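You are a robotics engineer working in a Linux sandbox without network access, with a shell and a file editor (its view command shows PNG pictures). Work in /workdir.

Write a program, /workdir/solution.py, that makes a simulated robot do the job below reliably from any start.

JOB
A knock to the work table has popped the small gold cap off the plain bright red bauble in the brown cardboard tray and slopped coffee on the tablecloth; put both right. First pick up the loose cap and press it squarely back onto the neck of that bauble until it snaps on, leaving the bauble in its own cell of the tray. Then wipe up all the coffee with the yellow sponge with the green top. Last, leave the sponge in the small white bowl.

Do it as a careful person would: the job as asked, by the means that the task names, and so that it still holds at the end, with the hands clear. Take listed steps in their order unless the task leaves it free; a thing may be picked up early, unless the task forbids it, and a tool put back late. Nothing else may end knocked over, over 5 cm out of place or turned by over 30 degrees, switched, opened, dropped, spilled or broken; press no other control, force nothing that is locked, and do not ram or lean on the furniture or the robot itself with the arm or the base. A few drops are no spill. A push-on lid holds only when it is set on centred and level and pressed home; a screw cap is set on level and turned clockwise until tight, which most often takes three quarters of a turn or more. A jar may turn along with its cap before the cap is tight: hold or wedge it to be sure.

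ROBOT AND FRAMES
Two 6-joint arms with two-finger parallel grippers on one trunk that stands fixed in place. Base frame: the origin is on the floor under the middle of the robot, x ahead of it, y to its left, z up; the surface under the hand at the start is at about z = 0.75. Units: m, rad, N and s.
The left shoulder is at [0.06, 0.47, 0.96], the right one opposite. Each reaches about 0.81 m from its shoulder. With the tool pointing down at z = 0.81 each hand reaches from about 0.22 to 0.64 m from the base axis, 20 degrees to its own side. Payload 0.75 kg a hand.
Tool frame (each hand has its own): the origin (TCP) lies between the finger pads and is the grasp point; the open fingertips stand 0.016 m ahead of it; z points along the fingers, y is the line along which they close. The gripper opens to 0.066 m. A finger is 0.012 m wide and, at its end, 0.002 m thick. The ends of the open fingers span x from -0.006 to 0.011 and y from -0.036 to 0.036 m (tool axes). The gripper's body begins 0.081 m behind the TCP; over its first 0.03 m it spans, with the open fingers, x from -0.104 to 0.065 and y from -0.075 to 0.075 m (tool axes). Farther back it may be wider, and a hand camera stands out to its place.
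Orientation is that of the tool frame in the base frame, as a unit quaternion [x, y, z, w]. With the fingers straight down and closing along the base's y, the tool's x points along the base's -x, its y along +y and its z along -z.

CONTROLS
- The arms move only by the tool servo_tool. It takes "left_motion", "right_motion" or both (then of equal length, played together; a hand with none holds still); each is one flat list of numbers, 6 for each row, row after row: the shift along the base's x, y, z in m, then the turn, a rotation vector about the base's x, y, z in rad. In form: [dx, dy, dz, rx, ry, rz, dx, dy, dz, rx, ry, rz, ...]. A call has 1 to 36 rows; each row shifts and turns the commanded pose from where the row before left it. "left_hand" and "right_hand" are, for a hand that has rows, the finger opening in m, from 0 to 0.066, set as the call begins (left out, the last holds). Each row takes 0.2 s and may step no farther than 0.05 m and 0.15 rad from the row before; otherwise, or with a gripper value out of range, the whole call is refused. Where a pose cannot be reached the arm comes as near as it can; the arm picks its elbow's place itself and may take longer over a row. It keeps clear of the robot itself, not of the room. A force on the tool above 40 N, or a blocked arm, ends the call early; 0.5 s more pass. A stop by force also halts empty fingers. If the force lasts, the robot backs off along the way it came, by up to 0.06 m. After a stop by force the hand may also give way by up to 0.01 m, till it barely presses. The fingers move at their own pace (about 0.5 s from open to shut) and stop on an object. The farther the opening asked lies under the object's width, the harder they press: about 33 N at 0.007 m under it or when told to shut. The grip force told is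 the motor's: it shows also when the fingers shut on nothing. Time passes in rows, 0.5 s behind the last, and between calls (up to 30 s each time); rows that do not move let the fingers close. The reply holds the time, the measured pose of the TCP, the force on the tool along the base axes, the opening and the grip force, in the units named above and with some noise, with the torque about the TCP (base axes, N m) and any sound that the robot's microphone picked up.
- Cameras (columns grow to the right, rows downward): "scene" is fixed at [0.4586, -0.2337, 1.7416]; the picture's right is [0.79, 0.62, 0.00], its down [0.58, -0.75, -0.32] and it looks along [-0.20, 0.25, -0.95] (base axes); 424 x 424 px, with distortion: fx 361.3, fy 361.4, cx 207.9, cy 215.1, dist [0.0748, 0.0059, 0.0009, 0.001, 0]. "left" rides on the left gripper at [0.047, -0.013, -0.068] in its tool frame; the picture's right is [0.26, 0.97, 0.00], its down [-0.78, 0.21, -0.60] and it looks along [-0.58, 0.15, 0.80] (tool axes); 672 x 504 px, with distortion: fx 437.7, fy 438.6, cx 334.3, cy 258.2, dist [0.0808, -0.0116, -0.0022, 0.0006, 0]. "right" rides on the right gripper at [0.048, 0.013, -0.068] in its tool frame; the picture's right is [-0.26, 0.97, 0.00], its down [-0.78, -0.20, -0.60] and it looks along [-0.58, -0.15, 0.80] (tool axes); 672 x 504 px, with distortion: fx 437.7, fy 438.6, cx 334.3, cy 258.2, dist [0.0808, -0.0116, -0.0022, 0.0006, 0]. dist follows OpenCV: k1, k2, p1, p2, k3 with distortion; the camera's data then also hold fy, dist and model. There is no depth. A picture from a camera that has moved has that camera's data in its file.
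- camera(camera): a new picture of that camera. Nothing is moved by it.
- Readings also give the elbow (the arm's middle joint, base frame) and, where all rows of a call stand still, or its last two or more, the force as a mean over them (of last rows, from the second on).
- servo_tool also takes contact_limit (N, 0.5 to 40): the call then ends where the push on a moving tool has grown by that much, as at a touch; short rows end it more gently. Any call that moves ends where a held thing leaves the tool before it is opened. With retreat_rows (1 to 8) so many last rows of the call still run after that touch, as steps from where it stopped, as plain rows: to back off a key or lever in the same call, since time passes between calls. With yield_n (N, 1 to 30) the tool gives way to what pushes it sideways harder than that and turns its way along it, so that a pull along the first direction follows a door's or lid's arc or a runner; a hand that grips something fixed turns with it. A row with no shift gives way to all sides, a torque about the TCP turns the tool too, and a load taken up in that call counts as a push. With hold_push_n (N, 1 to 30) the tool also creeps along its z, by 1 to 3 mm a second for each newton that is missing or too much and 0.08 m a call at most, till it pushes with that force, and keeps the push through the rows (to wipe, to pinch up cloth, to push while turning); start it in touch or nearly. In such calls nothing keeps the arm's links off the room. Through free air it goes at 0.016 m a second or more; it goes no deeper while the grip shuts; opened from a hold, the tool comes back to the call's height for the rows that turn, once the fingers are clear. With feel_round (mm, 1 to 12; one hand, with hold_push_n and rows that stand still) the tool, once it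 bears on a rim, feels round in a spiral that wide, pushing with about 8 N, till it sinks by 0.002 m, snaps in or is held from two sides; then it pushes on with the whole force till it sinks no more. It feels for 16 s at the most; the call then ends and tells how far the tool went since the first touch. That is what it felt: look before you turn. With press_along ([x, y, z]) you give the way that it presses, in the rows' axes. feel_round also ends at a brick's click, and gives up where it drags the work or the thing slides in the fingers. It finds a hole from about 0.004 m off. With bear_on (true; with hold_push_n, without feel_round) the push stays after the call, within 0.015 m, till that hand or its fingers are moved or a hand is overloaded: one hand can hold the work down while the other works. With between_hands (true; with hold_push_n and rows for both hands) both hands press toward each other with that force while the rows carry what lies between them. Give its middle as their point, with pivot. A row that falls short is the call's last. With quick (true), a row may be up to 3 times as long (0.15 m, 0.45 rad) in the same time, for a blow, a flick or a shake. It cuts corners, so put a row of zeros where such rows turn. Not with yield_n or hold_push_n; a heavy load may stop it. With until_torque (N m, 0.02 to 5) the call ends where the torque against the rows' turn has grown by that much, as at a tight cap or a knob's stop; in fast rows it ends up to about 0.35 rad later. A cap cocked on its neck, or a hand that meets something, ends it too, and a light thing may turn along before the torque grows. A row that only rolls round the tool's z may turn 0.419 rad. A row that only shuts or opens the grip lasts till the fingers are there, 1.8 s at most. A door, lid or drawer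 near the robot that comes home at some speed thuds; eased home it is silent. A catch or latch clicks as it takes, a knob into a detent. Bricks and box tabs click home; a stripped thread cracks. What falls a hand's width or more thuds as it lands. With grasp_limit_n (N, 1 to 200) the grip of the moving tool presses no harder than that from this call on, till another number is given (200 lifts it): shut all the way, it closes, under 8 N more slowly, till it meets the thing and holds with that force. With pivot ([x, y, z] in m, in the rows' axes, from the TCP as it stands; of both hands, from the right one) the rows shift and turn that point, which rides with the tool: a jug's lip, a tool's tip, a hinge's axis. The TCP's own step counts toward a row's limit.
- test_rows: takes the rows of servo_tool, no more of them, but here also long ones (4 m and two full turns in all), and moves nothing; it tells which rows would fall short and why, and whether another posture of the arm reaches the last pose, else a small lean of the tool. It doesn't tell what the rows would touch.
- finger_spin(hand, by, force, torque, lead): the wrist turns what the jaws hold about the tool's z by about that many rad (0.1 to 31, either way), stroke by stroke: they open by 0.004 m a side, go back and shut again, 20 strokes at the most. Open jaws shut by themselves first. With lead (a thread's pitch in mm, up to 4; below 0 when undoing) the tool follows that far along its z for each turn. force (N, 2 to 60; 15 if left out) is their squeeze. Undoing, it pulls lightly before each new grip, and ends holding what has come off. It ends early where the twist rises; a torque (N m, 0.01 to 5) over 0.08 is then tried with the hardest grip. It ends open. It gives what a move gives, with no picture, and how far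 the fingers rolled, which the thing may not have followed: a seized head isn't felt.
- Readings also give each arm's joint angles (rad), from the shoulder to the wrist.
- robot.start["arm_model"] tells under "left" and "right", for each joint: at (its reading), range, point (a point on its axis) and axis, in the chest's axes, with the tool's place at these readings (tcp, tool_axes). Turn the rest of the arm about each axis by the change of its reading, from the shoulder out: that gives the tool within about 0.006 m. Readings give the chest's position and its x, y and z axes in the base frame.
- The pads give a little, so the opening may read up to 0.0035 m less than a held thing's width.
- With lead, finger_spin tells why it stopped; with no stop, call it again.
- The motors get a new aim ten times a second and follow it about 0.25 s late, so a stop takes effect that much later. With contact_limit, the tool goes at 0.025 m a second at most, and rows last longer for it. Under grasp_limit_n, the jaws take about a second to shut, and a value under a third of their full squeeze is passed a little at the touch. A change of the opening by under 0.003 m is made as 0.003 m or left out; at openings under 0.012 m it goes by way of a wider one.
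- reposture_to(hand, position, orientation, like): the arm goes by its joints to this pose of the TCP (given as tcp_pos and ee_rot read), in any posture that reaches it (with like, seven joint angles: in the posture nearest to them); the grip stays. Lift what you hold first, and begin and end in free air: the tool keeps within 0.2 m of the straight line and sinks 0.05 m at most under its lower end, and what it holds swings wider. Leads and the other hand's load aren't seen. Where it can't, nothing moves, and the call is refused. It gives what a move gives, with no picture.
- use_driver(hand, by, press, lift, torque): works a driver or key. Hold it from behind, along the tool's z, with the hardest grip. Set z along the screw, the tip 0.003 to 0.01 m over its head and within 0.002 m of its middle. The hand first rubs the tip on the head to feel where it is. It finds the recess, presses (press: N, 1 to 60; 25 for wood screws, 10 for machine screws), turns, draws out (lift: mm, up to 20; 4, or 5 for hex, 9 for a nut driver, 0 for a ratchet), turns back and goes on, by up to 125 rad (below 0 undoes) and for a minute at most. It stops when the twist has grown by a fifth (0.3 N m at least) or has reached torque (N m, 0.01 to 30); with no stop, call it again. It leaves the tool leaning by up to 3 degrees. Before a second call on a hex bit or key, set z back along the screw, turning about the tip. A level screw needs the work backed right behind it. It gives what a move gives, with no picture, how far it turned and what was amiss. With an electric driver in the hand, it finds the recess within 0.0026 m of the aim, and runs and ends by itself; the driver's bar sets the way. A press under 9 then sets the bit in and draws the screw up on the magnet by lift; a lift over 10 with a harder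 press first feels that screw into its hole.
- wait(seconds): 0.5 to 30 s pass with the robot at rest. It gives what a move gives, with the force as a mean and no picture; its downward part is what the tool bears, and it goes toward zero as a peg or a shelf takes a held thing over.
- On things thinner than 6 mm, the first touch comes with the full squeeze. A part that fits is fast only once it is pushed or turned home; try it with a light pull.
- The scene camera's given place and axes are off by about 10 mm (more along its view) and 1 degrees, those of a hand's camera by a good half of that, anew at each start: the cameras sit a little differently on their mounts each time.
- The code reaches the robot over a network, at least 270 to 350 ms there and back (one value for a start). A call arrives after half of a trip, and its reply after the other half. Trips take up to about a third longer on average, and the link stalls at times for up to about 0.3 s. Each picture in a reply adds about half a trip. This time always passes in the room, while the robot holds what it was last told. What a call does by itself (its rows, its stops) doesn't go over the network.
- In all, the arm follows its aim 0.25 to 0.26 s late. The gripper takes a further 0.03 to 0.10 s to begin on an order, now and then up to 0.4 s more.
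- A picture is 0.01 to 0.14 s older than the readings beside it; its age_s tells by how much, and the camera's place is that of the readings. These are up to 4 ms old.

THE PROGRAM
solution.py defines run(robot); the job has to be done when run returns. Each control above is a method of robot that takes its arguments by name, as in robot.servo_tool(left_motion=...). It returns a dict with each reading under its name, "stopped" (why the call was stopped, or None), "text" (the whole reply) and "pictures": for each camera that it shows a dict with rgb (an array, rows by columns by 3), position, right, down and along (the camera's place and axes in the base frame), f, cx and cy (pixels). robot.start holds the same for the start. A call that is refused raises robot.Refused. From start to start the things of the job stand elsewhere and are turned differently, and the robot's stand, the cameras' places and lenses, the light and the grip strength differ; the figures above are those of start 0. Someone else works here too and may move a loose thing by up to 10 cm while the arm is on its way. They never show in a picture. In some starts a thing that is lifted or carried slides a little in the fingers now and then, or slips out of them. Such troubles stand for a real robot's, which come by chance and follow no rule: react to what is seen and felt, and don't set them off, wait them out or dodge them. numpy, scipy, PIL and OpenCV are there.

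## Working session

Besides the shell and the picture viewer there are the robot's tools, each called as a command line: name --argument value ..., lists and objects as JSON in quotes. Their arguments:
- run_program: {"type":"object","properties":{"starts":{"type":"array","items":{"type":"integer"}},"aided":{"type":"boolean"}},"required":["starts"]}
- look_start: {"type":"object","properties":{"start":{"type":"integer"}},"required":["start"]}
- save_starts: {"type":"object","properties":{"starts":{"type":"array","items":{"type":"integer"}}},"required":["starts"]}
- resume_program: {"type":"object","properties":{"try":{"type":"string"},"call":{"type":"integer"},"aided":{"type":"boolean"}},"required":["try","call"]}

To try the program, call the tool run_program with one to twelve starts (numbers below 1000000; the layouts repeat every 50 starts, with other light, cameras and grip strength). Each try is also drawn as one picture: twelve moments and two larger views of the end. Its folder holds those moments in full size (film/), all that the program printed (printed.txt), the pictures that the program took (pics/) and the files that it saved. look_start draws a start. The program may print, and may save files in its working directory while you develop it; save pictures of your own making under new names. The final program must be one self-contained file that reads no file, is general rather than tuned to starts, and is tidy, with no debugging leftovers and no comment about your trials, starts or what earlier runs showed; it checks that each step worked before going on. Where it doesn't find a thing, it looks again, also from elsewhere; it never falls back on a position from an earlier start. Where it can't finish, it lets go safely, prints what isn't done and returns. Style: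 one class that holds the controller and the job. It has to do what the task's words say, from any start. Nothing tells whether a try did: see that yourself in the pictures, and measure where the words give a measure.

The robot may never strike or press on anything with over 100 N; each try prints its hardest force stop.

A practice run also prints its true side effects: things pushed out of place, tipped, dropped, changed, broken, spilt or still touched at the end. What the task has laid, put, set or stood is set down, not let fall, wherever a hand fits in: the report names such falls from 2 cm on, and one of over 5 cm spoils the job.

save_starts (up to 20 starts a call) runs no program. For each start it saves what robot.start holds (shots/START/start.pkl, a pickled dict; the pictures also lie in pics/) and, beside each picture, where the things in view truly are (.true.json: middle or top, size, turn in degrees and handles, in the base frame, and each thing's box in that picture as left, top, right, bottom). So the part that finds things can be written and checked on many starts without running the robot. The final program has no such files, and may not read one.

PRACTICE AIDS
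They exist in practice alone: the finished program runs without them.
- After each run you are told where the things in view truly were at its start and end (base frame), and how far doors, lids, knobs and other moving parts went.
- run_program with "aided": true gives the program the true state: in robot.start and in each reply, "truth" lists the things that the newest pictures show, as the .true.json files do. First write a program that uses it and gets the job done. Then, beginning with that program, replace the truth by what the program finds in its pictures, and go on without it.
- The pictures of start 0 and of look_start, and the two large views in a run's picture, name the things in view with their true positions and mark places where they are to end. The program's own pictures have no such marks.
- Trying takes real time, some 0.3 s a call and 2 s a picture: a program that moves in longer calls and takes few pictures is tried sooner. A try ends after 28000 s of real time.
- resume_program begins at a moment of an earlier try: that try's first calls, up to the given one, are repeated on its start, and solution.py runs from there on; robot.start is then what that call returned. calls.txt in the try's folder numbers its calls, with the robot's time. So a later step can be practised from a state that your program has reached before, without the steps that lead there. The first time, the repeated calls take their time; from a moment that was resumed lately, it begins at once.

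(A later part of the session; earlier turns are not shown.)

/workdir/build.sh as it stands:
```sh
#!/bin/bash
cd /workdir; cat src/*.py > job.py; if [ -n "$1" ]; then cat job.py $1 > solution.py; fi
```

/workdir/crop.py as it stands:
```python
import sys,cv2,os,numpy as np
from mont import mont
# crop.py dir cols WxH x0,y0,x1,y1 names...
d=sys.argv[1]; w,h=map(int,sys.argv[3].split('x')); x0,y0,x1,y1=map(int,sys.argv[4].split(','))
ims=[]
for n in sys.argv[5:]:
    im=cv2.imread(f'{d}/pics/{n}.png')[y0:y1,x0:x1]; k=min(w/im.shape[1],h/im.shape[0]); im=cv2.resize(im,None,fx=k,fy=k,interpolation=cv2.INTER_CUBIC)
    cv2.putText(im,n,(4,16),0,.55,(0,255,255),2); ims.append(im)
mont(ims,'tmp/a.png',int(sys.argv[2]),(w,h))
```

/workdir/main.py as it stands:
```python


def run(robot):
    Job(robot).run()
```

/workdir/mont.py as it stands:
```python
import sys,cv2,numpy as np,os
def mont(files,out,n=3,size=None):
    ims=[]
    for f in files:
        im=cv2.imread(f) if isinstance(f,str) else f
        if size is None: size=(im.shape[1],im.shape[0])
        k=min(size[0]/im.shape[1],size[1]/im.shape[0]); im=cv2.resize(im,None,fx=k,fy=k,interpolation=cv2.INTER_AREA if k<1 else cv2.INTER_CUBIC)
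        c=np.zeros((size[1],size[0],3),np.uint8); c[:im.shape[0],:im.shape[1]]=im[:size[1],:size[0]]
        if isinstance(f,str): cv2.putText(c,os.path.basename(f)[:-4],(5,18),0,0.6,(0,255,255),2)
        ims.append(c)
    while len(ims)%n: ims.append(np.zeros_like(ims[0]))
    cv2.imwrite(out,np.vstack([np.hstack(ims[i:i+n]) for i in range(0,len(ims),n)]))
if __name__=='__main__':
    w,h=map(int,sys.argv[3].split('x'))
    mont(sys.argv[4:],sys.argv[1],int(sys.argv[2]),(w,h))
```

```bash
cd /workdir; grep -v "^t[0-9]*    \." runs/122_start439/log.txt | cut -c1-200; ls runs/122_start439/pics/*.png | xargs -n1 basename | tr '\n' ' '
```

```text
t1 > locate (right spot_bowl bowl None)
t11   look 0 scene 
t11 spot_bowl ({centre=[ 424.8 -384.1  799. ] way=[1000.    0.    0.] length=0.0075 width=0.0075 score=0.965})
t11 spot_bowl ({centre=[ 424.8 -384.1  799. ] way=[1000.    0.    0.] length=0.0075 width=0.0075 score=0.965})
t16   look 1 right []
t16 find_vertical {up=[-34.4  10.  999.4] doubt=0.006021}
t16 spot_bowl ({centre=[ 436.1 -381.5  799. ] way=[   0. 1000.    0.] length=0.006 width=0.0045 score=0.7538} {centre=[ 421.  -384.8  799. ] way=[ 406.1 -913.8    0. ] length=0.02282 width=0.01932 sco
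t16 locate (view {centre=[ 436.1 -381.5  799. ] way=[   0. 1000.    0.] length=0.006 width=0.0045 score=0.7538})
t22   look 2 right []
t22 find_rim {centre=[ 442.1 -384.5  787. ] score=0.8661}
t29   look 3 right []
t29 find_rim {centre=[ 450.1 -389.5  777. ] score=0.8376}
t29 > locate (right spot_bowl bowl [ 436.1 -381.5  799. ])
t33   look 4 right []
t33 find_vertical {up=[  -2.3   -1.6 1000. ] doubt=0.005845}
t33 spot_bowl ({centre=[ 422.4 -339.6  799. ] way=[1000.    0.    0.] length=0.012 width=0.0075 score=0.7735} {centre=[ 418.5 -351.3  799. ] way=[1000.    0.    0.] length=0.0195 width=0.009 score=0.5
t37   look 5 right []
t37 find_vertical {up=[  -3.6   -6.1 1000. ] doubt=0.00541}
t37 spot_bowl ({centre=[ 414.6 -342.7  799. ] way=[980.6 196.1   0. ] length=0.03268 width=0.02209 score=0.9885})
t37 locate (view {centre=[ 414.6 -342.7  799. ] way=[980.6 196.1   0. ] length=0.03268 width=0.02209 score=0.9885})
t43   look 6 right []
t43 find_rim {centre=[ 420.6 -337.7  801. ] score=2.101}
t49   look 7 right []
t49 find_rim {centre=[ 419.6 -337.7  801. ] score=1.798}
t55   look 8 scene 
t55 spot_bowl ({centre=[ 409.2 -345.9  799. ] way=[ 894.4 -447.2    0. ] length=0.007537 width=0.006867 score=0.947})
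t55 spot_bowl ({centre=[ 409.2 -345.9  799. ] way=[ 894.4 -447.2    0. ] length=0.007537 width=0.006867 score=0.947})
t55 scene_shift [10.3  8.2  2. ]
t55 > take_sponge (right)
t57 > locate (right spot_sponge sponge None)
t57   look 9 scene 
t57 spot_bowl ({centre=[ 409.3 -345.8  799. ] way=[707.1 707.1   0. ] length=0.006803 width=0.006803 score=0.9655})
t57 spot_sponge ({centre=[ 274.7 -375.2  831. ] way=[857.5 514.5   0. ] length=0.09118 width=0.06237 score=-0.002002} {centre=[ 266. -380.  782.] way=[857.5 514.5   0. ] length=0.09598 width=0.06511 s
t62   look 10 right []
t62 find_vertical {up=[ 14.   -6.8 999.9] doubt=0.006861}
t62 spot_sponge ({centre=[ 278.5 -374.2  782. ] way=[880.5 474.1   0. ] length=0.09533 width=0.06539 score=-0.0032})
t62 locate (view {centre=[ 278.5 -374.2  782. ] way=[880.5 474.1   0. ] length=0.09533 width=0.06539 score=-0.0032})
t62 find_sponge {centre=[ 278.2 -374.3  782.3] way=[878.8 477.1  11.1] up=[ -9.4  -6.1 999.9] cost=20.63}
t66   look 11 right []
t66 find_sponge {centre=[ 277.9 -371.6  781.7] way=[877.7 479.2 -10.2] up=[  8.9   5.  999.9] cost=11.66}
t70   look 12 right []
t70 find_sponge {centre=[ 277.1 -370.7  781.5] way=[877.4 479.8  -8. ] up=[   6.5    4.9 1000. ] cost=13.85}
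t80   look 13 right []
t80 dents [0.  0.1]
t84   look 14 right []
t84 dents [ 0.1 -0.1]
t84 straddle True
t85 !! stopped in row 2 (right hand): the held thing left the tool; the commanded pose is now the measured one
t90   look 15 right []
t90 has_sponge True
t90 > carry_to_bowl (right)
t94   look 16 scene 
t94 spot_bowl ({centre=[ 409.5 -345.1  799. ] way=[1000.    0.    0.] length=0.0075 width=0.006 score=0.9532})
t102   look 17 right []
t102 rim_beneath True
t102 carry_to_bowl ([ 419.6 -337.7  810. ] .)
t102   look 18 right []
t102 has_sponge True
t108 > leave_sponge (right 0.833)
t113   look 19 right []
t113 clings False
t113 > tuck_in (right)
t116   look 20 right []
t116 find_vertical {up=[   3.5    0.4 1000. ] doubt=0.005465}
t116 find_sponge {centre=[ 420.5 -339.8  830.7] way=[944.  329.7 -10.8] up=[ 13.8  -6.9 999.9] cost=29.21}
t116 tuck_in False
t116 > take_sponge (right)
t119 > locate (right spot_sponge sponge None)
t123   look 21 scene 
t123 spot_bowl ()
t123 spot_sponge ({centre=[ 411.8 -344.1  831. ] way=[923.1 384.6   0. ] length=0.09323 width=0.06538 score=-0.002197} {centre=[ 410.  -347.4  782. ] way=[919.1 393.9   0. ] length=0.09812 width=0.068
t127   look 22 right []
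t127 find_vertical {up=[   4.4    1.8 1000. ] doubt=0.00551}
t127 spot_sponge ({centre=[ 421.  -340.1  831. ] way=[941.7 336.3   0. ] length=0.09443 width=0.0651 score=-0.002372})
t127 locate (view {centre=[ 421.  -340.1  831. ] way=[941.7 336.3   0. ] length=0.09443 width=0.0651 score=-0.002372})
t127 find_sponge {centre=[ 421.2 -340.3  830.6] way=[943.6 331.2  -0.8] up=[   3.1   -6.5 1000. ] cost=36.89}
t130   look 23 right []
t130 find_sponge {centre=[ 421.5 -337.7  830.4] way=[944.  329.4 -21.6] up=[ 20.9   5.7 999.8] cost=15.92}
t136   look 24 right []
t136 find_sponge {centre=[ 421.6 -337.2  830.1] way=[943.8 330.1 -14.7] up=[ 14.9   1.9 999.9] cost=15.97}
t143   look 25 right []
t143 dents [ 0. -0.]
t146   look 26 right []
t146 dents [ 0.2 -0. ]
t146 straddle True
t149 !! stopped in row 2 (right hand): the held thing left the tool; the commanded pose is now the measured one
t153   look 27 right []
t153 has_sponge True
t153 > carry_to_bowl (right)
t158   look 28 scene 
t158 spot_bowl ({centre=[ 409.5 -345.2  799. ] way=[1000.    0.    0.] length=0.0075 width=0.006 score=0.9283})
t165   look 29 right []
t165 rim_beneath True
t165 carry_to_bowl ([ 419.6 -337.7  810. ] .)
t165   look 30 right []
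t165 has_sponge True
t165 > put_sponge [ 419.6 -337.7  801. ]
t173   look 31 right []
t173 find_sponge {centre=[ 419.1 -338.7  829.5] way=[943.3 332.   -4.9] up=[  7.6  -7.  999.9] cost=60.45}
t175 !! stopped in row 2 (right hand): the held thing left the tool; the commanded pose is now the measured one
t183 > leave_sponge (right 0.833)
t188   look 32 right []
t188 clings False
t188 > tuck_in (right)
t191   look 33 right []
t191 find_vertical {up=[ 22.2   0.5 999.8] doubt=0.006283}
t191 find_sponge {centre=[ 425.8 -338.1  812.2] way=[651.9 262.5 711.4] up=[-654.3 -279.5  702.7] cost=28.85}
t191 tuck_in True
t191 > bowl_is_filled ()
t196   look 34 scene 
t196 spot_bowl ()
t196 spot_bowl ()
t196 bowl_is_filled True
000_left.png 000_right.png 000_scene.png 005_scene.png 007_right.png 011_right.png 016_right.png 019_right.png 021_right.png 025_right.png 029_right.png 032_scene.png 034_scene.png 036_right.png 039_right.png 042_right.png 049_right.png 052_right.png 057_right.png 059_scene.png 063_right.png 064_right.png 070_right.png 073_right.png 077_scene.png 079_right.png 082_right.png 085_right.png 090_right.png 093_right.png 097_right.png 100_scene.png 103_right.png 104_right.png 109_right.png 118_right.png 120_right.png 122_scene.png 
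```

```bash
cd /workdir && python crop.py runs/122_start439 4 336x252 0,0,672,504 007_right 011_right 016_right 019_right 073_right 109_right 118_right 120_right && grep -n "^t[0-9]*    \." runs/122_start439/log.txt | sed -n 3,14p | cut -c1-120
```

```text
4:t11    . r [ 249.1 -501.  1033.7] F [ 2.7 -1.9  3.6] w 65.9 g 0 q [-10 -32 121   1  90 -10]  
8:t16    . r [ 381.2 -389.1  896.8] F [-0.6 -0.8 -1. ] w 65.9 g 0 q [ 14   3 116   1  62   1]  
13:t20    . r [ 432.5 -381.1  844.2] F [-3.1 -1.  -2.4] w 65.9 g 0 q [ 14  16 110  -1  54   1]  
14:t22    . r [ 434.8 -381.8  822.2] F [ 0.6 -0.5 -0.1] w 65.9 g 0 q [ 14  18 111  -1  49   1]  
17:t25    . r [ 440.9 -383.1  834.2] F [ 2.   1.1 -2.5] w 65.9 g 0 q [ 13  18 109  -1  52   1]  
18:t27    . r [ 440.8 -385.2  810.1] F [-9.4 -2.2 -2.7] w 65.9 g 0 q [ 13  20 110  -1  48   1]  
19:t29    . r [ 442.7 -385.   809.7] F [-5.  -2.5 -1.2] w 65.9 g 0 q [ 13  21 110  -1  48   1]  
23:t33    . r [ 401.5 -389.7  902.5] F [7.3 2.5 0.9] w 65.9 g 0 q [ 14   4 113  -1  61   1]  
27:t37    . r [ 383.7 -353.7  900. ] F [-1.3  0.1 -1.5] w 65.9 g 0 q [ 21   3 115  -1  60   1]  
32:t41    . r [ 413.1 -343.6  846.1] F [-3.4 -1.9 -2.9] w 65.9 g 0 q [ 20  14 112  -1  52   1]  
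33:t43    . r [ 414.2 -342.5  821.3] F [-3.8 -1.1 -1.4] w 65.9 g 0 q [ 20  17 113  -1  48   1]  
36:t46    . r [ 420.9 -336.7  850. ] F [ 7.2  2.2 -1.3] w 65.9 g 0 q [ 21  15 110  -1  53   1]  
```

View /workdir/tmp/a.png

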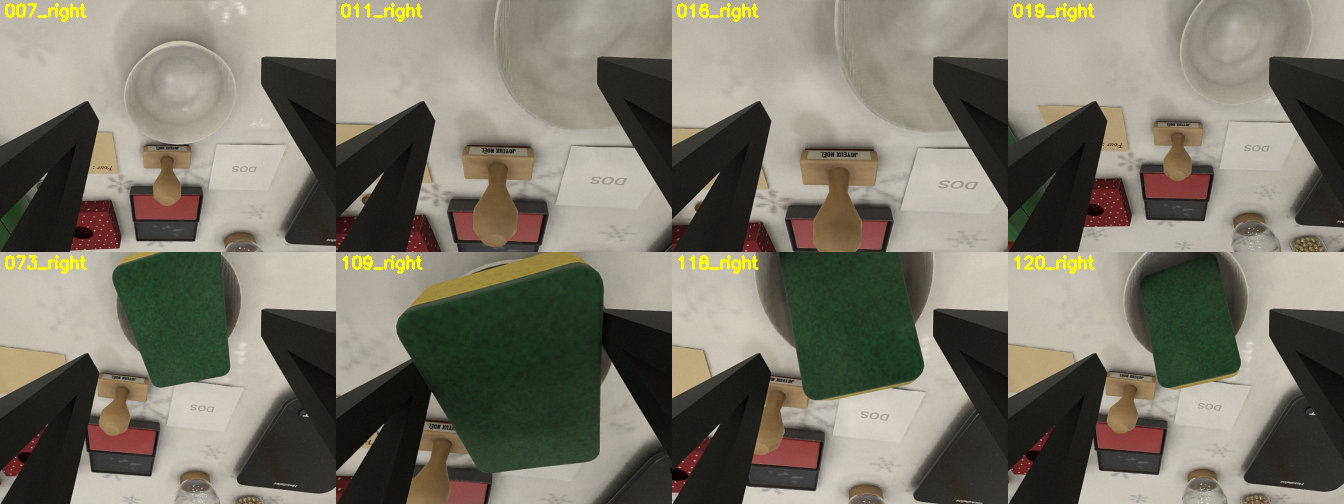

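```bash
cd /workdir && ./build.sh main.py && cp solution.py final_v10.py && python -m py_compile solution.py && (python -m pyflakes solution.py 2>/dev/null || true) && awk 'length>120' solution.py | wc -l && diff final_v9.py solution.py; grep -n -E "open\(|truth|print\(|pickle" solution.py
```

```text
0
1679c1679
<         """Nudge a sponge that still rests on the rim till one end has sunk; False if it is not on the bowl."""
---
>         """Whether one end of the sponge has sunk into the bowl; one that has only begun to tip is helped along."""
1684c1684
<             if patch is None or (self.lies_level(sponge) and sponge.centre[2] < self.bowl.centre[2]):
---
>             if patch is None or self.lies_level(sponge):
1687c1687
<                 return True
---
>                 break
1689c1689
<         return not self.lies_level(sponge)
---
>         return True
1692c1692
<         """With shut fingers, push a level sponge farther off the middle, or press down the low end of a tilted one."""
---
>         """With shut fingers, press down the low end of a tilted sponge."""
1695,1701c1695
<         if self.lies_level(sponge):
<             end = sponge.centre - (SPONGE[0] / 2 + 0.005) * way - SPONGE[2] / 2 * UP
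<             start, goal = end - 0.012 * way, end + max(OVERHANG - off @ way, 0.004) * way
<             stops = [start + 0.03 * UP, start, goal, start]
<         else:
<             end = sponge.centre - 0.028 * way
<             stops = [end + 0.02 * UP, end, end - 0.015 * UP + 0.004 * way, end]
---
>         end = sponge.centre - 0.028 * way
1703,1704c1697,1698
<         self.settle(hand, stops[0], axes, 0.003, 3, **{hand + "_hand": 0.008})
<         for stop in stops[1:] + stops[:1]:
---
>         self.settle(hand, end + 0.02 * UP, axes, 0.003, 3, **{hand + "_hand": 0.008})
>         for stop in (end, end - 0.015 * UP + 0.004 * way, end, end + 0.02 * UP):
88:        print("Not done: " + "; ".join(undone) if undone else "Done: cap on, coffee wiped up, sponge in the bowl.")
```

run_program --starts '[442,443,444,445,446,447,448,449,450,451,452,453]'

```text
start 442: the program ran to its end; ended at 334 s after 144 calls; force stops 0; side effects: none; picture: runs/123_start442/film.png
truly, at the start (base frame, m): plain bauble middle [0.424, 0.328, 0.786], turned -90.0 degrees; sponge middle [0.323, -0.081, 0.766]; weighing bowl middle [0.445, -0.225, 0.774], turned -163.0 degrees; bauble cap middle [0.424, 0.184, 0.823], turned -90.0 degrees; bauble cap middle [0.424, 0.256, 0.823], turned -90.0 degrees; bauble cap middle [0.424, 0.112, 0.823], turned -90.0 degrees; bauble cap middle [0.496, 0.184, 0.823], turned -90.0 degrees; bauble cap middle [0.496, 0.256, 0.823], turned -90.0 degrees; plain bauble middle [0.424, 0.184, 0.786], turned -90.0 degrees; plain bauble middle [0.424, 0.256, 0.786], turned -90.0 degrees; plain bauble middle [0.424, 0.112, 0.786], turned -90.0 degrees; bauble cap middle [0.496, 0.328, 0.823], turned -90.0 degrees; plain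 bauble middle [0.496, 0.184, 0.786], turned -90.0 degrees; plain bauble middle [0.496, 0.256, 0.786], turned -90.0 degrees; bauble tray middle [0.46, 0.22, 0.764], turned -90.0 degrees; bauble cap middle [0.34, 0.07, 0.759], turned -90.0 degrees
truly, at the end (base frame, m): plain bauble middle [0.423, 0.327, 0.786], turned -91.0 degrees; sponge middle [0.455, -0.216, 0.8]; weighing bowl middle [0.445, -0.225, 0.774], turned -163.0 degrees; bauble cap middle [0.42, 0.327, 0.823], turned -91.0 degrees; bauble cap middle [0.496, 0.328, 0.823], turned -90.0 degrees; bauble cap middle [0.424, 0.256, 0.823], turned -90.0 degrees; plain bauble middle [0.496, 0.328, 0.786], turned -90.0 degrees; plain bauble middle [0.424, 0.256, 0.786], turned -90.0 degrees; bauble cap middle [0.496, 0.256, 0.823], turned -90.0 degrees; bauble cap middle [0.424, 0.184, 0.823], turned -90.0 degrees; plain bauble middle [0.496, 0.256, 0.786], turned -90.0 degrees; cash box key middle [0.57, -0.673, 0.79], turned to 0.0 degrees (shut 0.0, open 90.0)
truly, parts that move: kitchen scale tare button slides from 0 (shut) to 2 (open) mm: -0 at the start, -0 to -0 on the way, -0 at the end; turntable switch slides from 0 (shut) to 14 (open) mm: 0 at the start, 0 to 0 on the way, 0 at the end; turntable plate turns from 0 (shut) to 360 (open) degrees: 0 at the start, 0 to 0 on the way, 0 at the end; cash box key turns from 0 (shut) to 90 (open) degrees: 0 at the start, 0 to 0 on the way, 0 at the end; cash box lid turns from 0 (shut) to 105 (open) degrees: -0 at the start, -0 to -0 on the way, -0 at the end
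Done: cap on, coffee wiped up, sponge in the bowl.

start 443: the program ran to its end; ended at 344 s after 161 calls; force stops 0; side effects: none; picture: runs/123_start443/film.png
truly, at the start (base frame, m): plain bauble middle [0.424, 0.328, 0.786], turned -90.0 degrees; sponge middle [0.375, -0.331, 0.766]; weighing bowl middle [0.496, -0.267, 0.774], turned 90.0 degrees; bauble cap middle [0.424, 0.112, 0.823], turned -90.0 degrees; bauble cap middle [0.424, 0.184, 0.823], turned -90.0 degrees; bauble cap middle [0.34, 0.07, 0.759], turned -90.0 degrees; plain bauble middle [0.424, 0.112, 0.786], turned -90.0 degrees; bauble cap middle [0.424, 0.256, 0.823], turned -90.0 degrees; plain bauble middle [0.424, 0.184, 0.786], turned -90.0 degrees; kitchen scale tare button middle [0.589, -0.105, 0.769], slid to -0.0 (shut 0.0, open 0.002); bauble cap middle [0.496, 0.184, 0.823], turned -90.0 degrees; plain bauble middle [0.424, 0.256, 0.786], turned -90.0 degrees; bauble cap middle [0.496, 0.256, 0.823], turned -90.0 degrees; plain bauble middle [0.496, 0.184, 0.786], turned -90.0 degrees; bauble tray middle [0.46, 0.22, 0.764], turned -90.0 degrees; plain bauble middle [0.496, 0.256, 0.786], turned -90.0 degrees
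truly, at the end (base frame, m): plain bauble middle [0.423, 0.329, 0.786], turned -90.0 degrees; sponge middle [0.508, -0.26, 0.8]; weighing bowl middle [0.496, -0.267, 0.774], turned 90.0 degrees; bauble cap middle [0.422, 0.329, 0.823], turned -91.0 degrees; bauble cap middle [0.496, 0.328, 0.823], turned -90.0 degrees; bauble cap middle [0.424, 0.256, 0.823], turned -90.0 degrees; plain bauble middle [0.496, 0.328, 0.786], turned -90.0 degrees; plain bauble middle [0.424, 0.256, 0.786], turned -90.0 degrees; bauble cap middle [0.496, 0.256, 0.823], turned -90.0 degrees; bauble cap middle [0.424, 0.184, 0.823], turned -90.0 degrees; plain bauble middle [0.496, 0.256, 0.786], turned -90.0 degrees; plain bauble middle [0.424, 0.184, 0.786], turned -90.0 degrees; heat press switch middle [0.584, 0.627, 0.771], slid to 0.0 (shut 0.0, open 0.014); cash box key middle [0.57, -0.673, 0.79], turned to 0.0 degrees (shut 0.0, open 90.0)
truly, parts that move: kitchen scale tare button slides from 0 (shut) to 2 (open) mm: -0 at the start, -0 to -0 on the way, -0 at the end; turntable switch slides from 0 (shut) to 14 (open) mm: 0 at the start, 0 to 0 on the way, 0 at the end; heat press switch slides from 0 (shut) to 14 (open) mm: 0 at the start, 0 to 0 on the way, 0 at the end; turntable plate turns from 0 (shut) to 360 (open) degrees: 0 at the start, 0 to 0 on the way, 0 at the end; cash box lid turns from 0 (shut) to 105 (open) degrees: -0 at the start, -0 to -0 on the way, -0 at the end; cash box key turns from 0 (shut) to 90 (open) degrees: 0 at the start, 0 to 0 on the way, 0 at the end
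Done: cap on, coffee wiped up, sponge in the bowl.

start 444: the program ran to its end; ended at 394 s after 171 calls; force stops 0; side effects: none; picture: runs/123_start444/film.png
truly, at the start (base frame, m): plain bauble middle [0.374, 0.328, 0.786], turned -90.0 degrees; sponge middle [0.344, -0.318, 0.766]; weighing bowl middle [0.415, -0.193, 0.774], turned -90.0 degrees; bauble cap middle [0.374, 0.184, 0.823], turned -90.0 degrees; bauble cap middle [0.374, 0.112, 0.823], turned -90.0 degrees; bauble cap middle [0.374, 0.256, 0.823], turned -90.0 degrees; bauble cap middle [0.446, 0.184, 0.823], turned -90.0 degrees; plain bauble middle [0.374, 0.184, 0.786], turned -90.0 degrees; plain bauble middle [0.374, 0.112, 0.786], turned -90.0 degrees; bauble cap middle [0.446, 0.256, 0.823], turned -90.0 degrees; plain bauble middle [0.374, 0.256, 0.786], turned -90.0 degrees; plain bauble middle [0.446, 0.184, 0.786], turned -90.0 degrees; bauble cap middle [0.29, 0.07, 0.759], turned -90.0 degrees; plain bauble middle [0.446, 0.256, 0.786], turned -90.0 degrees; bauble cap middle [0.446, 0.328, 0.823], turned -90.0 degrees; bauble tray middle [0.41, 0.22, 0.764], turned -90.0 degrees
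truly, at the end (base frame, m): plain bauble middle [0.372, 0.328, 0.786], turned -90.0 degrees; sponge middle [0.424, -0.191, 0.8]; weighing bowl middle [0.416, -0.202, 0.774], turned -82.0 degrees; bauble cap middle [0.371, 0.329, 0.823], turned -90.0 degrees; bauble cap middle [0.446, 0.328, 0.823], turned -90.0 degrees; bauble cap middle [0.374, 0.256, 0.823], turned -90.0 degrees; plain bauble middle [0.446, 0.328, 0.786], turned -90.0 degrees; plain bauble middle [0.374, 0.256, 0.786], turned -90.0 degrees; bauble cap middle [0.446, 0.256, 0.823], turned -90.0 degrees; cash box key middle [0.52, -0.673, 0.79], turned to 0.0 degrees (shut 0.0, open 90.0); plain bauble middle [0.446, 0.256, 0.786], turned -90.0 degrees; bauble cap middle [0.374, 0.184, 0.823], turned -90.0 degrees; white print blank middle [0.545, 0.51, 0.751], turned -90.0 degrees; gift card middle [0.545, -0.46, 0.75], turned -90.0 degrees; engraver switch middle [0.634, 0.337, 0.95], slid to 0.0 (shut 0.0, open 0.014); rubber stamp middle [0.54, -0.34, 0.789], turned -90.0 degrees
truly, parts that move: kitchen scale tare button slides from 0 (shut) to 2 (open) mm: -0 at the start, -0 to -0 on the way, -0 at the end; cash box key turns from 0 (shut) to 90 (open) degrees: 0 at the start, 0 to 0 on the way, 0 at the end; engraver switch slides from 0 (shut) to 14 (open) mm: 0 at the start, 0 to 0 on the way, 0 at the end; turntable switch slides from 0 (shut) to 14 (open) mm: 0 at the start, 0 to 0 on the way, 0 at the end; turntable plate turns from 0 (shut) to 360 (open) degrees: 0 at the start, 0 to 0 on the way, 0 at the end; cash box lid turns from 0 (shut) to 105 (open) degrees: -0 at the start, -0 to -0 on the way, -0 at the end
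Done: cap on, coffee wiped up, sponge in the bowl.

start 445: the program ran to its end; ended at 374 s after 163 calls; force stops 0; side effects: none; picture: runs/123_start445/film.png
truly, at the start (base frame, m): plain bauble middle [0.424, 0.328, 0.786], turned -90.0 degrees; sponge middle [0.373, -0.165, 0.766]; weighing bowl middle [0.514, -0.217, 0.774], turned -4.0 degrees; bauble cap middle [0.496, 0.328, 0.823], turned -90.0 degrees; bauble cap middle [0.496, 0.256, 0.823], turned -90.0 degrees; bauble cap middle [0.424, 0.256, 0.823], turned -90.0 degrees; plain bauble middle [0.496, 0.328, 0.786], turned -90.0 degrees; engraver switch middle [0.684, 0.337, 0.95], slid to 0.0 (shut 0.0, open 0.014); plain bauble middle [0.496, 0.256, 0.786], turned -90.0 degrees; bauble cap middle [0.496, 0.184, 0.823], turned -90.0 degrees; plain bauble middle [0.424, 0.256, 0.786], turned -90.0 degrees; bauble cap middle [0.424, 0.184, 0.823], turned -90.0 degrees; bauble cap middle [0.424, 0.112, 0.823], turned -90.0 degrees; plain bauble middle [0.496, 0.184, 0.786], turned -90.0 degrees; bauble cap middle [0.34, 0.07, 0.759], turned -90.0 degrees; plain bauble middle [0.424, 0.184, 0.786], turned -90.0 degrees
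truly, at the end (base frame, m): plain bauble middle [0.423, 0.329, 0.786], turned -90.0 degrees; sponge middle [0.538, -0.193, 0.8]; weighing bowl middle [0.527, -0.201, 0.774], turned -13.0 degrees; bauble cap middle [0.423, 0.33, 0.823], turned -89.0 degrees; bauble cap middle [0.496, 0.328, 0.823], turned -90.0 degrees; bauble cap middle [0.424, 0.256, 0.823], turned -90.0 degrees; plain bauble middle [0.496, 0.328, 0.786], turned -90.0 degrees; plain bauble middle [0.424, 0.256, 0.786], turned -90.0 degrees; bauble cap middle [0.496, 0.256, 0.823], turned -90.0 degrees; bauble cap middle [0.424, 0.184, 0.823], turned -90.0 degrees; plain bauble middle [0.496, 0.256, 0.786], turned -90.0 degrees; cash box key middle [0.57, -0.673, 0.79], turned to 0.0 degrees (shut 0.0, open 90.0)
truly, parts that move: engraver switch slides from 0 (shut) to 14 (open) mm: 0 at the start, 0 to 0 on the way, 0 at the end; kitchen scale tare button slides from 0 (shut) to 2 (open) mm: -0 at the start, -0 to -0 on the way, -0 at the end; turntable switch slides from 0 (shut) to 14 (open) mm: 0 at the start, 0 to 0 on the way, 0 at the end; turntable plate turns from 0 (shut) to 360 (open) degrees: 0 at the start, 0 to 0 on the way, 0 at the end; cash box lid turns from 0 (shut) to 105 (open) degrees: -0 at the start, -0 to -0 on the way, -0 at the end; cash box key turns from 0 (shut) to 90 (open) degrees: 0 at the start, 0 to 0 on the way, 0 at the end
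Done: cap on, coffee wiped up, sponge in the bowl.

start 446: the program ran to its end; ended at 362 s after 159 calls; force stops 0; side effects: none; picture: runs/123_start446/film.png
truly, at the start (base frame, m): plain bauble middle [0.424, 0.278, 0.786], turned -90.0 degrees; sponge middle [0.338, -0.362, 0.766]; weighing bowl middle [0.501, -0.271, 0.774], turned -10.0 degrees; bauble cap middle [0.424, 0.062, 0.823], turned -90.0 degrees; bauble cap middle [0.424, 0.134, 0.823], turned -90.0 degrees; plain bauble middle [0.424, 0.062, 0.786], turned -90.0 degrees; bauble cap middle [0.424, 0.206, 0.823], turned -90.0 degrees; bauble cap middle [0.34, 0.02, 0.759], turned -90.0 degrees; plain bauble middle [0.424, 0.134, 0.786], turned -90.0 degrees; kitchen scale tare button middle [0.589, -0.155, 0.769], slid to -0.0 (shut 0.0, open 0.002); bauble cap middle [0.496, 0.134, 0.823], turned -90.0 degrees; plain bauble middle [0.424, 0.206, 0.786], turned -90.0 degrees; bauble cap middle [0.496, 0.206, 0.823], turned -90.0 degrees; plain bauble middle [0.496, 0.134, 0.786], turned -90.0 degrees; bauble tray middle [0.46, 0.17, 0.764], turned -90.0 degrees; transfer sheet middle [0.62, -0.28, 0.751], its own corners [[0.575, -0.235, 0.75], [0.575, -0.325, 0.75], [0.665, -0.325, 0.75], [0.665, -0.235, 0.75]], 100% lying open
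truly, at the end (base frame, m): plain bauble middle [0.425, 0.278, 0.786], turned -90.0 degrees; sponge middle [0.521, -0.27, 0.8]; weighing bowl middle [0.507, -0.275, 0.774], turned -21.0 degrees; bauble cap middle [0.425, 0.278, 0.823], turned -91.0 degrees; bauble cap middle [0.496, 0.278, 0.823], turned -90.0 degrees; bauble cap middle [0.424, 0.206, 0.823], turned -90.0 degrees; plain bauble middle [0.496, 0.278, 0.786], turned -90.0 degrees; plain bauble middle [0.424, 0.206, 0.786], turned -90.0 degrees; bauble cap middle [0.496, 0.206, 0.823], turned -90.0 degrees
truly, parts that move: kitchen scale tare button slides from 0 (shut) to 2 (open) mm: -0 at the start, -0 to -0 on the way, -0 at the end; turntable switch slides from 0 (shut) to 14 (open) mm: 0 at the start, 0 to 0 on the way, 0 at the end; turntable plate turns from 0 (shut) to 360 (open) degrees: 0 at the start, 0 to 0 on the way, 0 at the end; cash box lid turns from 0 (shut) to 105 (open) degrees: -0 at the start, -0 to -0 on the way, -0 at the end
Done: cap on, coffee wiped up, sponge in the bowl.

start 447: the program ran to its end; ended at 292 s after 126 calls; force stops 0; side effects: none; picture: runs/123_start447/film.png
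truly, at the start (base frame, m): plain bauble middle [0.374, 0.328, 0.786], turned -90.0 degrees; sponge middle [0.384, -0.337, 0.766]; weighing bowl middle [0.393, -0.198, 0.774], turned 140.0 degrees; bauble cap middle [0.374, 0.112, 0.823], turned -90.0 degrees; bauble cap middle [0.374, 0.184, 0.823], turned -90.0 degrees; kitchen scale tare button middle [0.539, -0.105, 0.769], slid to -0.0 (shut 0.0, open 0.002); bauble cap middle [0.29, 0.07, 0.759], turned -90.0 degrees; plain bauble middle [0.374, 0.112, 0.786], turned -90.0 degrees; bauble cap middle [0.374, 0.256, 0.823], turned -90.0 degrees; plain bauble middle [0.374, 0.184, 0.786], turned -90.0 degrees; bauble cap middle [0.446, 0.184, 0.823], turned -90.0 degrees; plain bauble middle [0.374, 0.256, 0.786], turned -90.0 degrees; bauble cap middle [0.446, 0.256, 0.823], turned -90.0 degrees; transfer sheet middle [0.57, -0.23, 0.751], its own corners [[0.525, -0.185, 0.75], [0.525, -0.275, 0.75], [0.615, -0.275, 0.75], [0.615, -0.185, 0.75]], 100% lying open; plain bauble middle [0.446, 0.184, 0.786], turned -90.0 degrees; rubber stamp middle [0.54, -0.34, 0.789], turned -90.0 degrees
truly, at the end (base frame, m): plain bauble middle [0.373, 0.328, 0.786], turned -89.0 degrees; sponge middle [0.402, -0.189, 0.8]; weighing bowl middle [0.393, -0.198, 0.774], turned 141.0 degrees; bauble cap middle [0.373, 0.329, 0.823], turned -108.0 degrees; bauble cap middle [0.446, 0.328, 0.823], turned -90.0 degrees; bauble cap middle [0.374, 0.256, 0.823], turned -90.0 degrees; plain bauble middle [0.446, 0.328, 0.786], turned -90.0 degrees; plain bauble middle [0.374, 0.256, 0.786], turned -90.0 degrees; bauble cap middle [0.446, 0.256, 0.823], turned -90.0 degrees; plain bauble middle [0.446, 0.256, 0.786], turned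 -90.0 degrees; heat press switch middle [0.534, 0.627, 0.771], slid to 0.0 (shut 0.0, open 0.014); bauble cap middle [0.374, 0.184, 0.823], turned -90.0 degrees; cash box key middle [0.52, -0.673, 0.79], turned to 0.0 degrees (shut 0.0, open 90.0); white print blank middle [0.545, 0.51, 0.751], turned -90.0 degrees; gift card middle [0.545, -0.46, 0.75], turned -90.0 degrees; rubber stamp middle [0.54, -0.34, 0.789], turned -90.0 degrees
truly, parts that move: kitchen scale tare button slides from 0 (shut) to 2 (open) mm: -0 at the start, -0 to -0 on the way, -0 at the end; heat press switch slides from 0 (shut) to 14 (open) mm: 0 at the start, 0 to 0 on the way, 0 at the end; engraver switch slides from 0 (shut) to 14 (open) mm: 0 at the start, 0 to 0 on the way, 0 at the end; turntable switch slides from 0 (shut) to 14 (open) mm: 0 at the start, 0 to 0 on the way, 0 at the end; turntable plate turns from 0 (shut) to 360 (open) degrees: 0 at the start, 0 to 0 on the way, 0 at the end; cash box lid turns from 0 (shut) to 105 (open) degrees: -0 at the start, -0 to -0 on the way, -0 at the end; cash box key turns from 0 (shut) to 90 (open) degrees: 0 at the start, 0 to 0 on the way, 0 at the end
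Done: cap on, coffee wiped up, sponge in the bowl.

start 448: the program ran to its end; ended at 289 s after 123 calls; force stops 0; side effects: none; picture: runs/123_start448/film.png
truly, at the start (base frame, m): plain bauble middle [0.374, 0.278, 0.786], turned -90.0 degrees; sponge middle [0.316, -0.219, 0.766]; weighing bowl middle [0.388, -0.353, 0.774], turned 163.0 degrees; bauble cap middle [0.374, 0.206, 0.823], turned -90.0 degrees; bauble cap middle [0.374, 0.134, 0.823], turned -90.0 degrees; bauble cap middle [0.446, 0.206, 0.823], turned -90.0 degrees; bauble cap middle [0.446, 0.134, 0.823], turned -90.0 degrees; bauble cap middle [0.374, 0.062, 0.823], turned -90.0 degrees; plain bauble middle [0.374, 0.206, 0.786], turned -90.0 degrees; plain bauble middle [0.374, 0.134, 0.786], turned -90.0 degrees; bauble cap middle [0.446, 0.278, 0.823], turned -90.0 degrees; plain bauble middle [0.446, 0.206, 0.786], turned -90.0 degrees; plain bauble middle [0.446, 0.134, 0.786], turned -90.0 degrees; plain bauble middle [0.374, 0.062, 0.786], turned -90.0 degrees; bauble tray middle [0.41, 0.17, 0.764], turned -90.0 degrees; plain bauble middle [0.446, 0.278, 0.786], turned -90.0 degrees
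truly, at the end (base frame, m): plain bauble middle [0.373, 0.278, 0.786], turned -90.0 degrees; sponge middle [0.4, -0.351, 0.8]; weighing bowl middle [0.388, -0.353, 0.774], turned 163.0 degrees; bauble cap middle [0.372, 0.278, 0.823], turned -106.0 degrees; bauble cap middle [0.446, 0.278, 0.823], turned -90.0 degrees; bauble cap middle [0.374, 0.206, 0.823], turned -90.0 degrees; plain bauble middle [0.446, 0.278, 0.786], turned -90.0 degrees; rubber stamp middle [0.54, -0.39, 0.789], turned -90.0 degrees; plain bauble middle [0.374, 0.206, 0.786], turned -90.0 degrees; gift card middle [0.545, -0.51, 0.75], turned -90.0 degrees; white print blank middle [0.545, 0.46, 0.751], turned -90.0 degrees; bauble cap middle [0.446, 0.206, 0.823], turned -90.0 degrees; plain bauble middle [0.446, 0.206, 0.786], turned -90.0 degrees; engraver switch middle [0.634, 0.287, 0.95], slid to 0.0 (shut 0.0, open 0.014); bauble cap middle [0.374, 0.134, 0.823], turned -90.0 degrees
truly, parts that move: kitchen scale tare button slides from 0 (shut) to 2 (open) mm: -0 at the start, -0 to -0 on the way, -0 at the end; engraver switch slides from 0 (shut) to 14 (open) mm: 0 at the start, 0 to 0 on the way, 0 at the end; heat press switch slides from 0 (shut) to 14 (open) mm: 0 at the start, 0 to 0 on the way, 0 at the end; turntable switch slides from 0 (shut) to 14 (open) mm: 0 at the start, 0 to 0 on the way, 0 at the end; turntable plate turns from 0 (shut) to 360 (open) degrees: 0 at the start, 0 to 0 on the way, 0 at the end; cash box lid turns from 0 (shut) to 105 (open) degrees: -0 at the start, -0 to -0 on the way, -0 at the end
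Done: cap on, coffee wiped up, sponge in the bowl.

start 449: the program ran to its end; ended at 339 s after 149 calls; force stops 0; side effects: none; picture: runs/123_start449/film.png
truly, at the start (base frame, m): plain bauble middle [0.374, 0.328, 0.786], turned -90.0 degrees; sponge middle [0.281, -0.154, 0.766]; weighing bowl middle [0.366, -0.292, 0.774], turned -147.0 degrees; bauble cap middle [0.374, 0.256, 0.823], turned -90.0 degrees; bauble cap middle [0.374, 0.184, 0.823], turned -90.0 degrees; bauble cap middle [0.446, 0.256, 0.823], turned -90.0 degrees; bauble cap middle [0.446, 0.184, 0.823], turned -90.0 degrees; bauble cap middle [0.374, 0.112, 0.823], turned -90.0 degrees; bauble cap middle [0.446, 0.328, 0.823], turned -90.0 degrees; plain bauble middle [0.374, 0.256, 0.786], turned -90.0 degrees; plain bauble middle [0.374, 0.184, 0.786], turned -90.0 degrees; plain bauble middle [0.446, 0.256, 0.786], turned -90.0 degrees; plain bauble middle [0.446, 0.184, 0.786], turned -90.0 degrees; plain bauble middle [0.374, 0.112, 0.786], turned -90.0 degrees; plain bauble middle [0.446, 0.328, 0.786], turned -90.0 degrees; engraver switch middle [0.634, 0.337, 0.95], slid to 0.0 (shut 0.0, open 0.014)
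truly, at the end (base frame, m): plain bauble middle [0.374, 0.328, 0.786], turned -90.0 degrees; sponge middle [0.38, -0.287, 0.8]; weighing bowl middle [0.366, -0.292, 0.774], turned -147.0 degrees; bauble cap middle [0.374, 0.328, 0.823], turned -90.0 degrees; bauble cap middle [0.446, 0.328, 0.823], turned -90.0 degrees; bauble cap middle [0.374, 0.256, 0.823], turned -90.0 degrees; plain bauble middle [0.446, 0.328, 0.786], turned -90.0 degrees; plain bauble middle [0.374, 0.256, 0.786], turned -90.0 degrees; bauble cap middle [0.446, 0.256, 0.823], turned -90.0 degrees; plain bauble middle [0.446, 0.256, 0.786], turned -90.0 degrees; bauble cap middle [0.374, 0.184, 0.823], turned -90.0 degrees; cash box key middle [0.52, -0.673, 0.79], turned to 0.0 degrees (shut 0.0, open 90.0); white print blank middle [0.545, 0.51, 0.751], turned -90.0 degrees; gift card middle [0.545, -0.46, 0.75], turned -90.0 degrees; rubber stamp middle [0.54, -0.34, 0.789], turned -90.0 degrees; plain bauble middle [0.374, 0.184, 0.786], turned -90.0 degrees
truly, parts that move: engraver switch slides from 0 (shut) to 14 (open) mm: 0 at the start, 0 to 0 on the way, 0 at the end; kitchen scale tare button slides from 0 (shut) to 2 (open) mm: -0 at the start, -0 to -0 on the way, -0 at the end; heat press switch slides from 0 (shut) to 14 (open) mm: 0 at the start, 0 to 0 on the way, 0 at the end; turntable switch slides from 0 (shut) to 14 (open) mm: 0 at the start, 0 to 0 on the way, 0 at the end; turntable plate turns from 0 (shut) to 360 (open) degrees: 0 at the start, 0 to 0 on the way, 0 at the end; cash box lid turns from 0 (shut) to 105 (open) degrees: -0 at the start, -0 to -0 on the way, -0 at the end; cash box key turns from 0 (shut) to 90 (open) degrees: 0 at the start, 0 to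 0 on the way, 0 at the end
Done: cap on, coffee wiped up, sponge in the bowl.

start 450: the program ran to its end; ended at 314 s after 136 calls; force stops 0; side effects: none; picture: runs/123_start450/film.png
truly, at the start (base frame, m): plain bauble middle [0.424, 0.328, 0.786], turned -90.0 degrees; sponge middle [0.34, -0.234, 0.766]; weighing bowl middle [0.496, -0.226, 0.774], turned 166.0 degrees; bauble cap middle [0.424, 0.112, 0.823], turned -90.0 degrees; bauble cap middle [0.34, 0.07, 0.759], turned -90.0 degrees; bauble cap middle [0.424, 0.184, 0.823], turned -90.0 degrees; plain bauble middle [0.424, 0.112, 0.786], turned -90.0 degrees; bauble cap middle [0.424, 0.256, 0.823], turned -90.0 degrees; plain bauble middle [0.424, 0.184, 0.786], turned -90.0 degrees; bauble cap middle [0.496, 0.184, 0.823], turned -90.0 degrees; plain bauble middle [0.424, 0.256, 0.786], turned -90.0 degrees; kitchen scale tare button middle [0.589, -0.105, 0.769], slid to -0.0 (shut 0.0, open 0.002); bauble cap middle [0.496, 0.256, 0.823], turned -90.0 degrees; plain bauble middle [0.496, 0.184, 0.786], turned -90.0 degrees; bauble tray middle [0.46, 0.22, 0.764], turned -90.0 degrees; plain bauble middle [0.496, 0.256, 0.786], turned -90.0 degrees
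truly, at the end (base frame, m): plain bauble middle [0.423, 0.328, 0.786], turned -90.0 degrees; sponge middle [0.51, -0.219, 0.8]; weighing bowl middle [0.496, -0.226, 0.774], turned 166.0 degrees; bauble cap middle [0.421, 0.328, 0.823], turned -90.0 degrees; bauble cap middle [0.496, 0.328, 0.823], turned -90.0 degrees; bauble cap middle [0.424, 0.256, 0.823], turned -90.0 degrees; plain bauble middle [0.496, 0.328, 0.786], turned -90.0 degrees; plain bauble middle [0.424, 0.256, 0.786], turned -90.0 degrees; bauble cap middle [0.496, 0.256, 0.823], turned -90.0 degrees; bauble cap middle [0.424, 0.184, 0.823], turned -90.0 degrees; plain bauble middle [0.496, 0.256, 0.786], turned -90.0 degrees; cash box key middle [0.57, -0.673, 0.79], turned to 0.0 degrees (shut 0.0, open 90.0); plain bauble middle [0.424, 0.184, 0.786], turned -90.0 degrees
truly, parts that move: kitchen scale tare button slides from 0 (shut) to 2 (open) mm: -0 at the start, -0 to -0 on the way, -0 at the end; turntable switch slides from 0 (shut) to 14 (open) mm: 0 at the start, 0 to 0 on the way, 0 at the end; cash box key turns from 0 (shut) to 90 (open) degrees: 0 at the start, 0 to 0 on the way, 0 at the end; turntable plate turns from 0 (shut) to 360 (open) degrees: 0 at the start, 0 to 0 on the way, 0 at the end; cash box lid turns from 0 (shut) to 105 (open) degrees: -0 at the start, -0 to -0 on the way, -0 at the end
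Done: cap on, coffee wiped up, sponge in the bowl.

start 451: the program ran to its end; ended at 339 s after 157 calls; force stops 0; side effects: none; picture: runs/123_start451/film.png
truly, at the start (base frame, m): plain bauble middle [0.324, 0.278, 0.786], turned -90.0 degrees; sponge middle [0.263, -0.196, 0.766]; weighing bowl middle [0.414, -0.275, 0.774], turned -97.0 degrees; bauble cap middle [0.324, 0.206, 0.823], turned -90.0 degrees; bauble cap middle [0.324, 0.134, 0.823], turned -90.0 degrees; bauble cap middle [0.396, 0.206, 0.823], turned -90.0 degrees; bauble cap middle [0.396, 0.134, 0.823], turned -90.0 degrees; bauble cap middle [0.324, 0.062, 0.823], turned -90.0 degrees; bauble cap middle [0.396, 0.278, 0.823], turned -90.0 degrees; plain bauble middle [0.324, 0.206, 0.786], turned -90.0 degrees; plain bauble middle [0.324, 0.134, 0.786], turned -90.0 degrees; plain bauble middle [0.396, 0.206, 0.786], turned -90.0 degrees; plain bauble middle [0.396, 0.134, 0.786], turned -90.0 degrees; plain bauble middle [0.324, 0.062, 0.786], turned -90.0 degrees; engraver switch middle [0.584, 0.287, 0.95], slid to 0.0 (shut 0.0, open 0.014); plain bauble middle [0.396, 0.278, 0.786], turned -90.0 degrees
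truly, at the end (base frame, m): plain bauble middle [0.325, 0.277, 0.786], turned -90.0 degrees; sponge middle [0.425, -0.266, 0.8]; weighing bowl middle [0.414, -0.275, 0.774], turned -98.0 degrees; bauble cap middle [0.327, 0.275, 0.823], turned -98.0 degrees; bauble cap middle [0.396, 0.278, 0.823], turned -90.0 degrees; heat press switch middle [0.484, 0.577, 0.771], slid to 0.0 (shut 0.0, open 0.014); plain bauble middle [0.396, 0.278, 0.786], turned -90.0 degrees; bauble cap middle [0.324, 0.206, 0.823], turned -90.0 degrees; rubber stamp middle [0.49, -0.39, 0.789], turned -90.0 degrees; white print blank middle [0.495, 0.46, 0.751], turned -90.0 degrees; gift card middle [0.495, -0.51, 0.75], turned -90.0 degrees; bauble cap middle [0.396, 0.206, 0.823], turned -90.0 degrees; plain bauble middle [0.324, 0.206, 0.786], turned -90.0 degrees; engraver switch middle [0.584, 0.287, 0.95], slid to 0.0 (shut 0.0, open 0.014); cash box key middle [0.47, -0.723, 0.79], turned to 0.0 degrees (shut 0.0, open 90.0); start key middle [0.63, 0.34, 0.987], slid to -0.0 (shut 0.0, open 0.002)
truly, parts that move: engraver switch slides from 0 (shut) to 14 (open) mm: 0 at the start, 0 to 0 on the way, 0 at the end; kitchen scale tare button slides from 0 (shut) to 2 (open) mm: -0 at the start, -0 to -0 on the way, -0 at the end; heat press switch slides from 0 (shut) to 14 (open) mm: 0 at the start, 0 to 0 on the way, 0 at the end; heat press lid turns from 0 (shut) to 65 (open) degrees: 65 at the start, 65 to 65 on the way, 65 at the end; start key slides from 0 (shut) to 2 (open) mm: -0 at the start, -0 to -0 on the way, -0 at the end; turntable switch slides from 0 (shut) to 14 (open) mm: 0 at the start, 0 to 0 on the way, 0 at the end; turntable plate turns from 0 (shut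) to 360 (open) degrees: 0 at the start, 0 to 0 on the way, 0 at the end; cash box key turns from 0 (shut) to 90 (open) degrees: 0 at the start, 0 to 0 on the way, 0 at the end
Done: cap on, coffee wiped up, sponge in the bowl.

start 452: the program ran to its end; ended at 287 s after 129 calls; force stops 0; side effects: none; picture: runs/123_start452/film.png
truly, at the start (base frame, m): plain bauble middle [0.424, 0.228, 0.786], turned -90.0 degrees; sponge middle [0.343, -0.307, 0.766]; weighing bowl middle [0.51, -0.3, 0.774], turned -90.0 degrees; bauble cap middle [0.424, 0.084, 0.823], turned -90.0 degrees; bauble cap middle [0.424, 0.156, 0.823], turned -90.0 degrees; bauble cap middle [0.424, 0.012, 0.823], turned -90.0 degrees; plain bauble middle [0.424, 0.084, 0.786], turned -90.0 degrees; bauble cap middle [0.496, 0.084, 0.823], turned -90.0 degrees; plain bauble middle [0.424, 0.156, 0.786], turned -90.0 degrees; plain bauble middle [0.424, 0.012, 0.786], turned -90.0 degrees; bauble cap middle [0.496, 0.156, 0.823], turned -90.0 degrees; plain bauble middle [0.496, 0.084, 0.786], turned -90.0 degrees; bauble cap middle [0.34, -0.03, 0.759], turned -90.0 degrees; bauble cap middle [0.496, 0.228, 0.823], turned -90.0 degrees; plain bauble middle [0.496, 0.156, 0.786], turned -90.0 degrees; bauble tray middle [0.46, 0.12, 0.764], turned -90.0 degrees
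truly, at the end (base frame, m): plain bauble middle [0.425, 0.228, 0.786], turned -90.0 degrees; sponge middle [0.523, -0.292, 0.8]; weighing bowl middle [0.512, -0.296, 0.774], turned -94.0 degrees; bauble cap middle [0.425, 0.229, 0.823], turned -85.0 degrees; bauble cap middle [0.496, 0.228, 0.823], turned -90.0 degrees; rubber stamp middle [0.59, -0.44, 0.789], turned -90.0 degrees
truly, parts that move: kitchen scale tare button slides from 0 (shut) to 2 (open) mm: -0 at the start, -0 to -0 on the way, -0 at the end; turntable switch slides from 0 (shut) to 14 (open) mm: 0 at the start, 0 to 0 on the way, 0 at the end; turntable plate turns from 0 (shut) to 360 (open) degrees: 0 at the start, 0 to 0 on the way, 0 at the end; cash box lid turns from 0 (shut) to 105 (open) degrees: -0 at the start, -0 to -0 on the way, -0 at the end
Done: cap on, coffee wiped up, sponge in the bowl.

start 453: the program ran to its end; ended at 335 s after 151 calls; force stops 0; side effects: none; picture: runs/123_start453/film.png
truly, at the start (base frame, m): plain bauble middle [0.374, 0.278, 0.786], turned -90.0 degrees; sponge middle [0.33, -0.394, 0.766]; weighing bowl middle [0.463, -0.268, 0.774], turned -166.0 degrees; bauble cap middle [0.374, 0.062, 0.823], turned -90.0 degrees; bauble cap middle [0.374, 0.134, 0.823], turned -90.0 degrees; bauble cap middle [0.374, 0.206, 0.823], turned -90.0 degrees; plain bauble middle [0.374, 0.062, 0.786], turned -90.0 degrees; plain bauble middle [0.374, 0.134, 0.786], turned -90.0 degrees; bauble cap middle [0.446, 0.134, 0.823], turned -90.0 degrees; bauble cap middle [0.29, 0.02, 0.759], turned -90.0 degrees; plain bauble middle [0.374, 0.206, 0.786], turned -90.0 degrees; bauble cap middle [0.446, 0.206, 0.823],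 turned -90.0 degrees; plain bauble middle [0.446, 0.134, 0.786], turned -90.0 degrees; bauble tray middle [0.41, 0.17, 0.764], turned -90.0 degrees; plain bauble middle [0.446, 0.206, 0.786], turned -90.0 degrees; bauble cap middle [0.446, 0.278, 0.823], turned -90.0 degrees
truly, at the end (base frame, m): plain bauble middle [0.375, 0.279, 0.786], turned -90.0 degrees; sponge middle [0.477, -0.266, 0.801]; weighing bowl middle [0.463, -0.268, 0.774], turned -166.0 degrees; bauble cap middle [0.376, 0.278, 0.823], turned -90.0 degrees; bauble cap middle [0.446, 0.278, 0.823], turned -90.0 degrees; bauble cap middle [0.374, 0.206, 0.823], turned -90.0 degrees; plain bauble middle [0.446, 0.278, 0.786], turned -90.0 degrees; rubber stamp middle [0.54, -0.39, 0.789], turned -90.0 degrees; white print blank middle [0.545, 0.46, 0.751], turned -90.0 degrees; plain bauble middle [0.374, 0.206, 0.786], turned -90.0 degrees; bauble cap middle [0.446, 0.206, 0.823], turned -90.0 degrees; gift card middle [0.545, -0.51, 0.75], turned -90.0 degrees; cash box key middle [0.52, -0.723, 0.79], turned to 0.0 degrees (shut 0.0, open 90.0); plain bauble middle [0.446, 0.206, 0.786], turned -90.0 degrees
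truly, parts that move: kitchen scale tare button slides from 0 (shut) to 2 (open) mm: -0 at the start, -0 to -0 on the way, -0 at the end; heat press switch slides from 0 (shut) to 14 (open) mm: 0 at the start, 0 to 0 on the way, 0 at the end; turntable switch slides from 0 (shut) to 14 (open) mm: 0 at the start, 0 to 0 on the way, 0 at the end; turntable plate turns from 0 (shut) to 360 (open) degrees: 0 at the start, 0 to 0 on the way, 0 at the end; cash box key turns from 0 (shut) to 90 (open) degrees: 0 at the start, 0 to 0 on the way, 0 at the end; cash box lid turns from 0 (shut) to 105 (open) degrees: -0 at the start, -0 to -0 on the way, -0 at the end
Done: cap on, coffee wiped up, sponge in the bowl.
```

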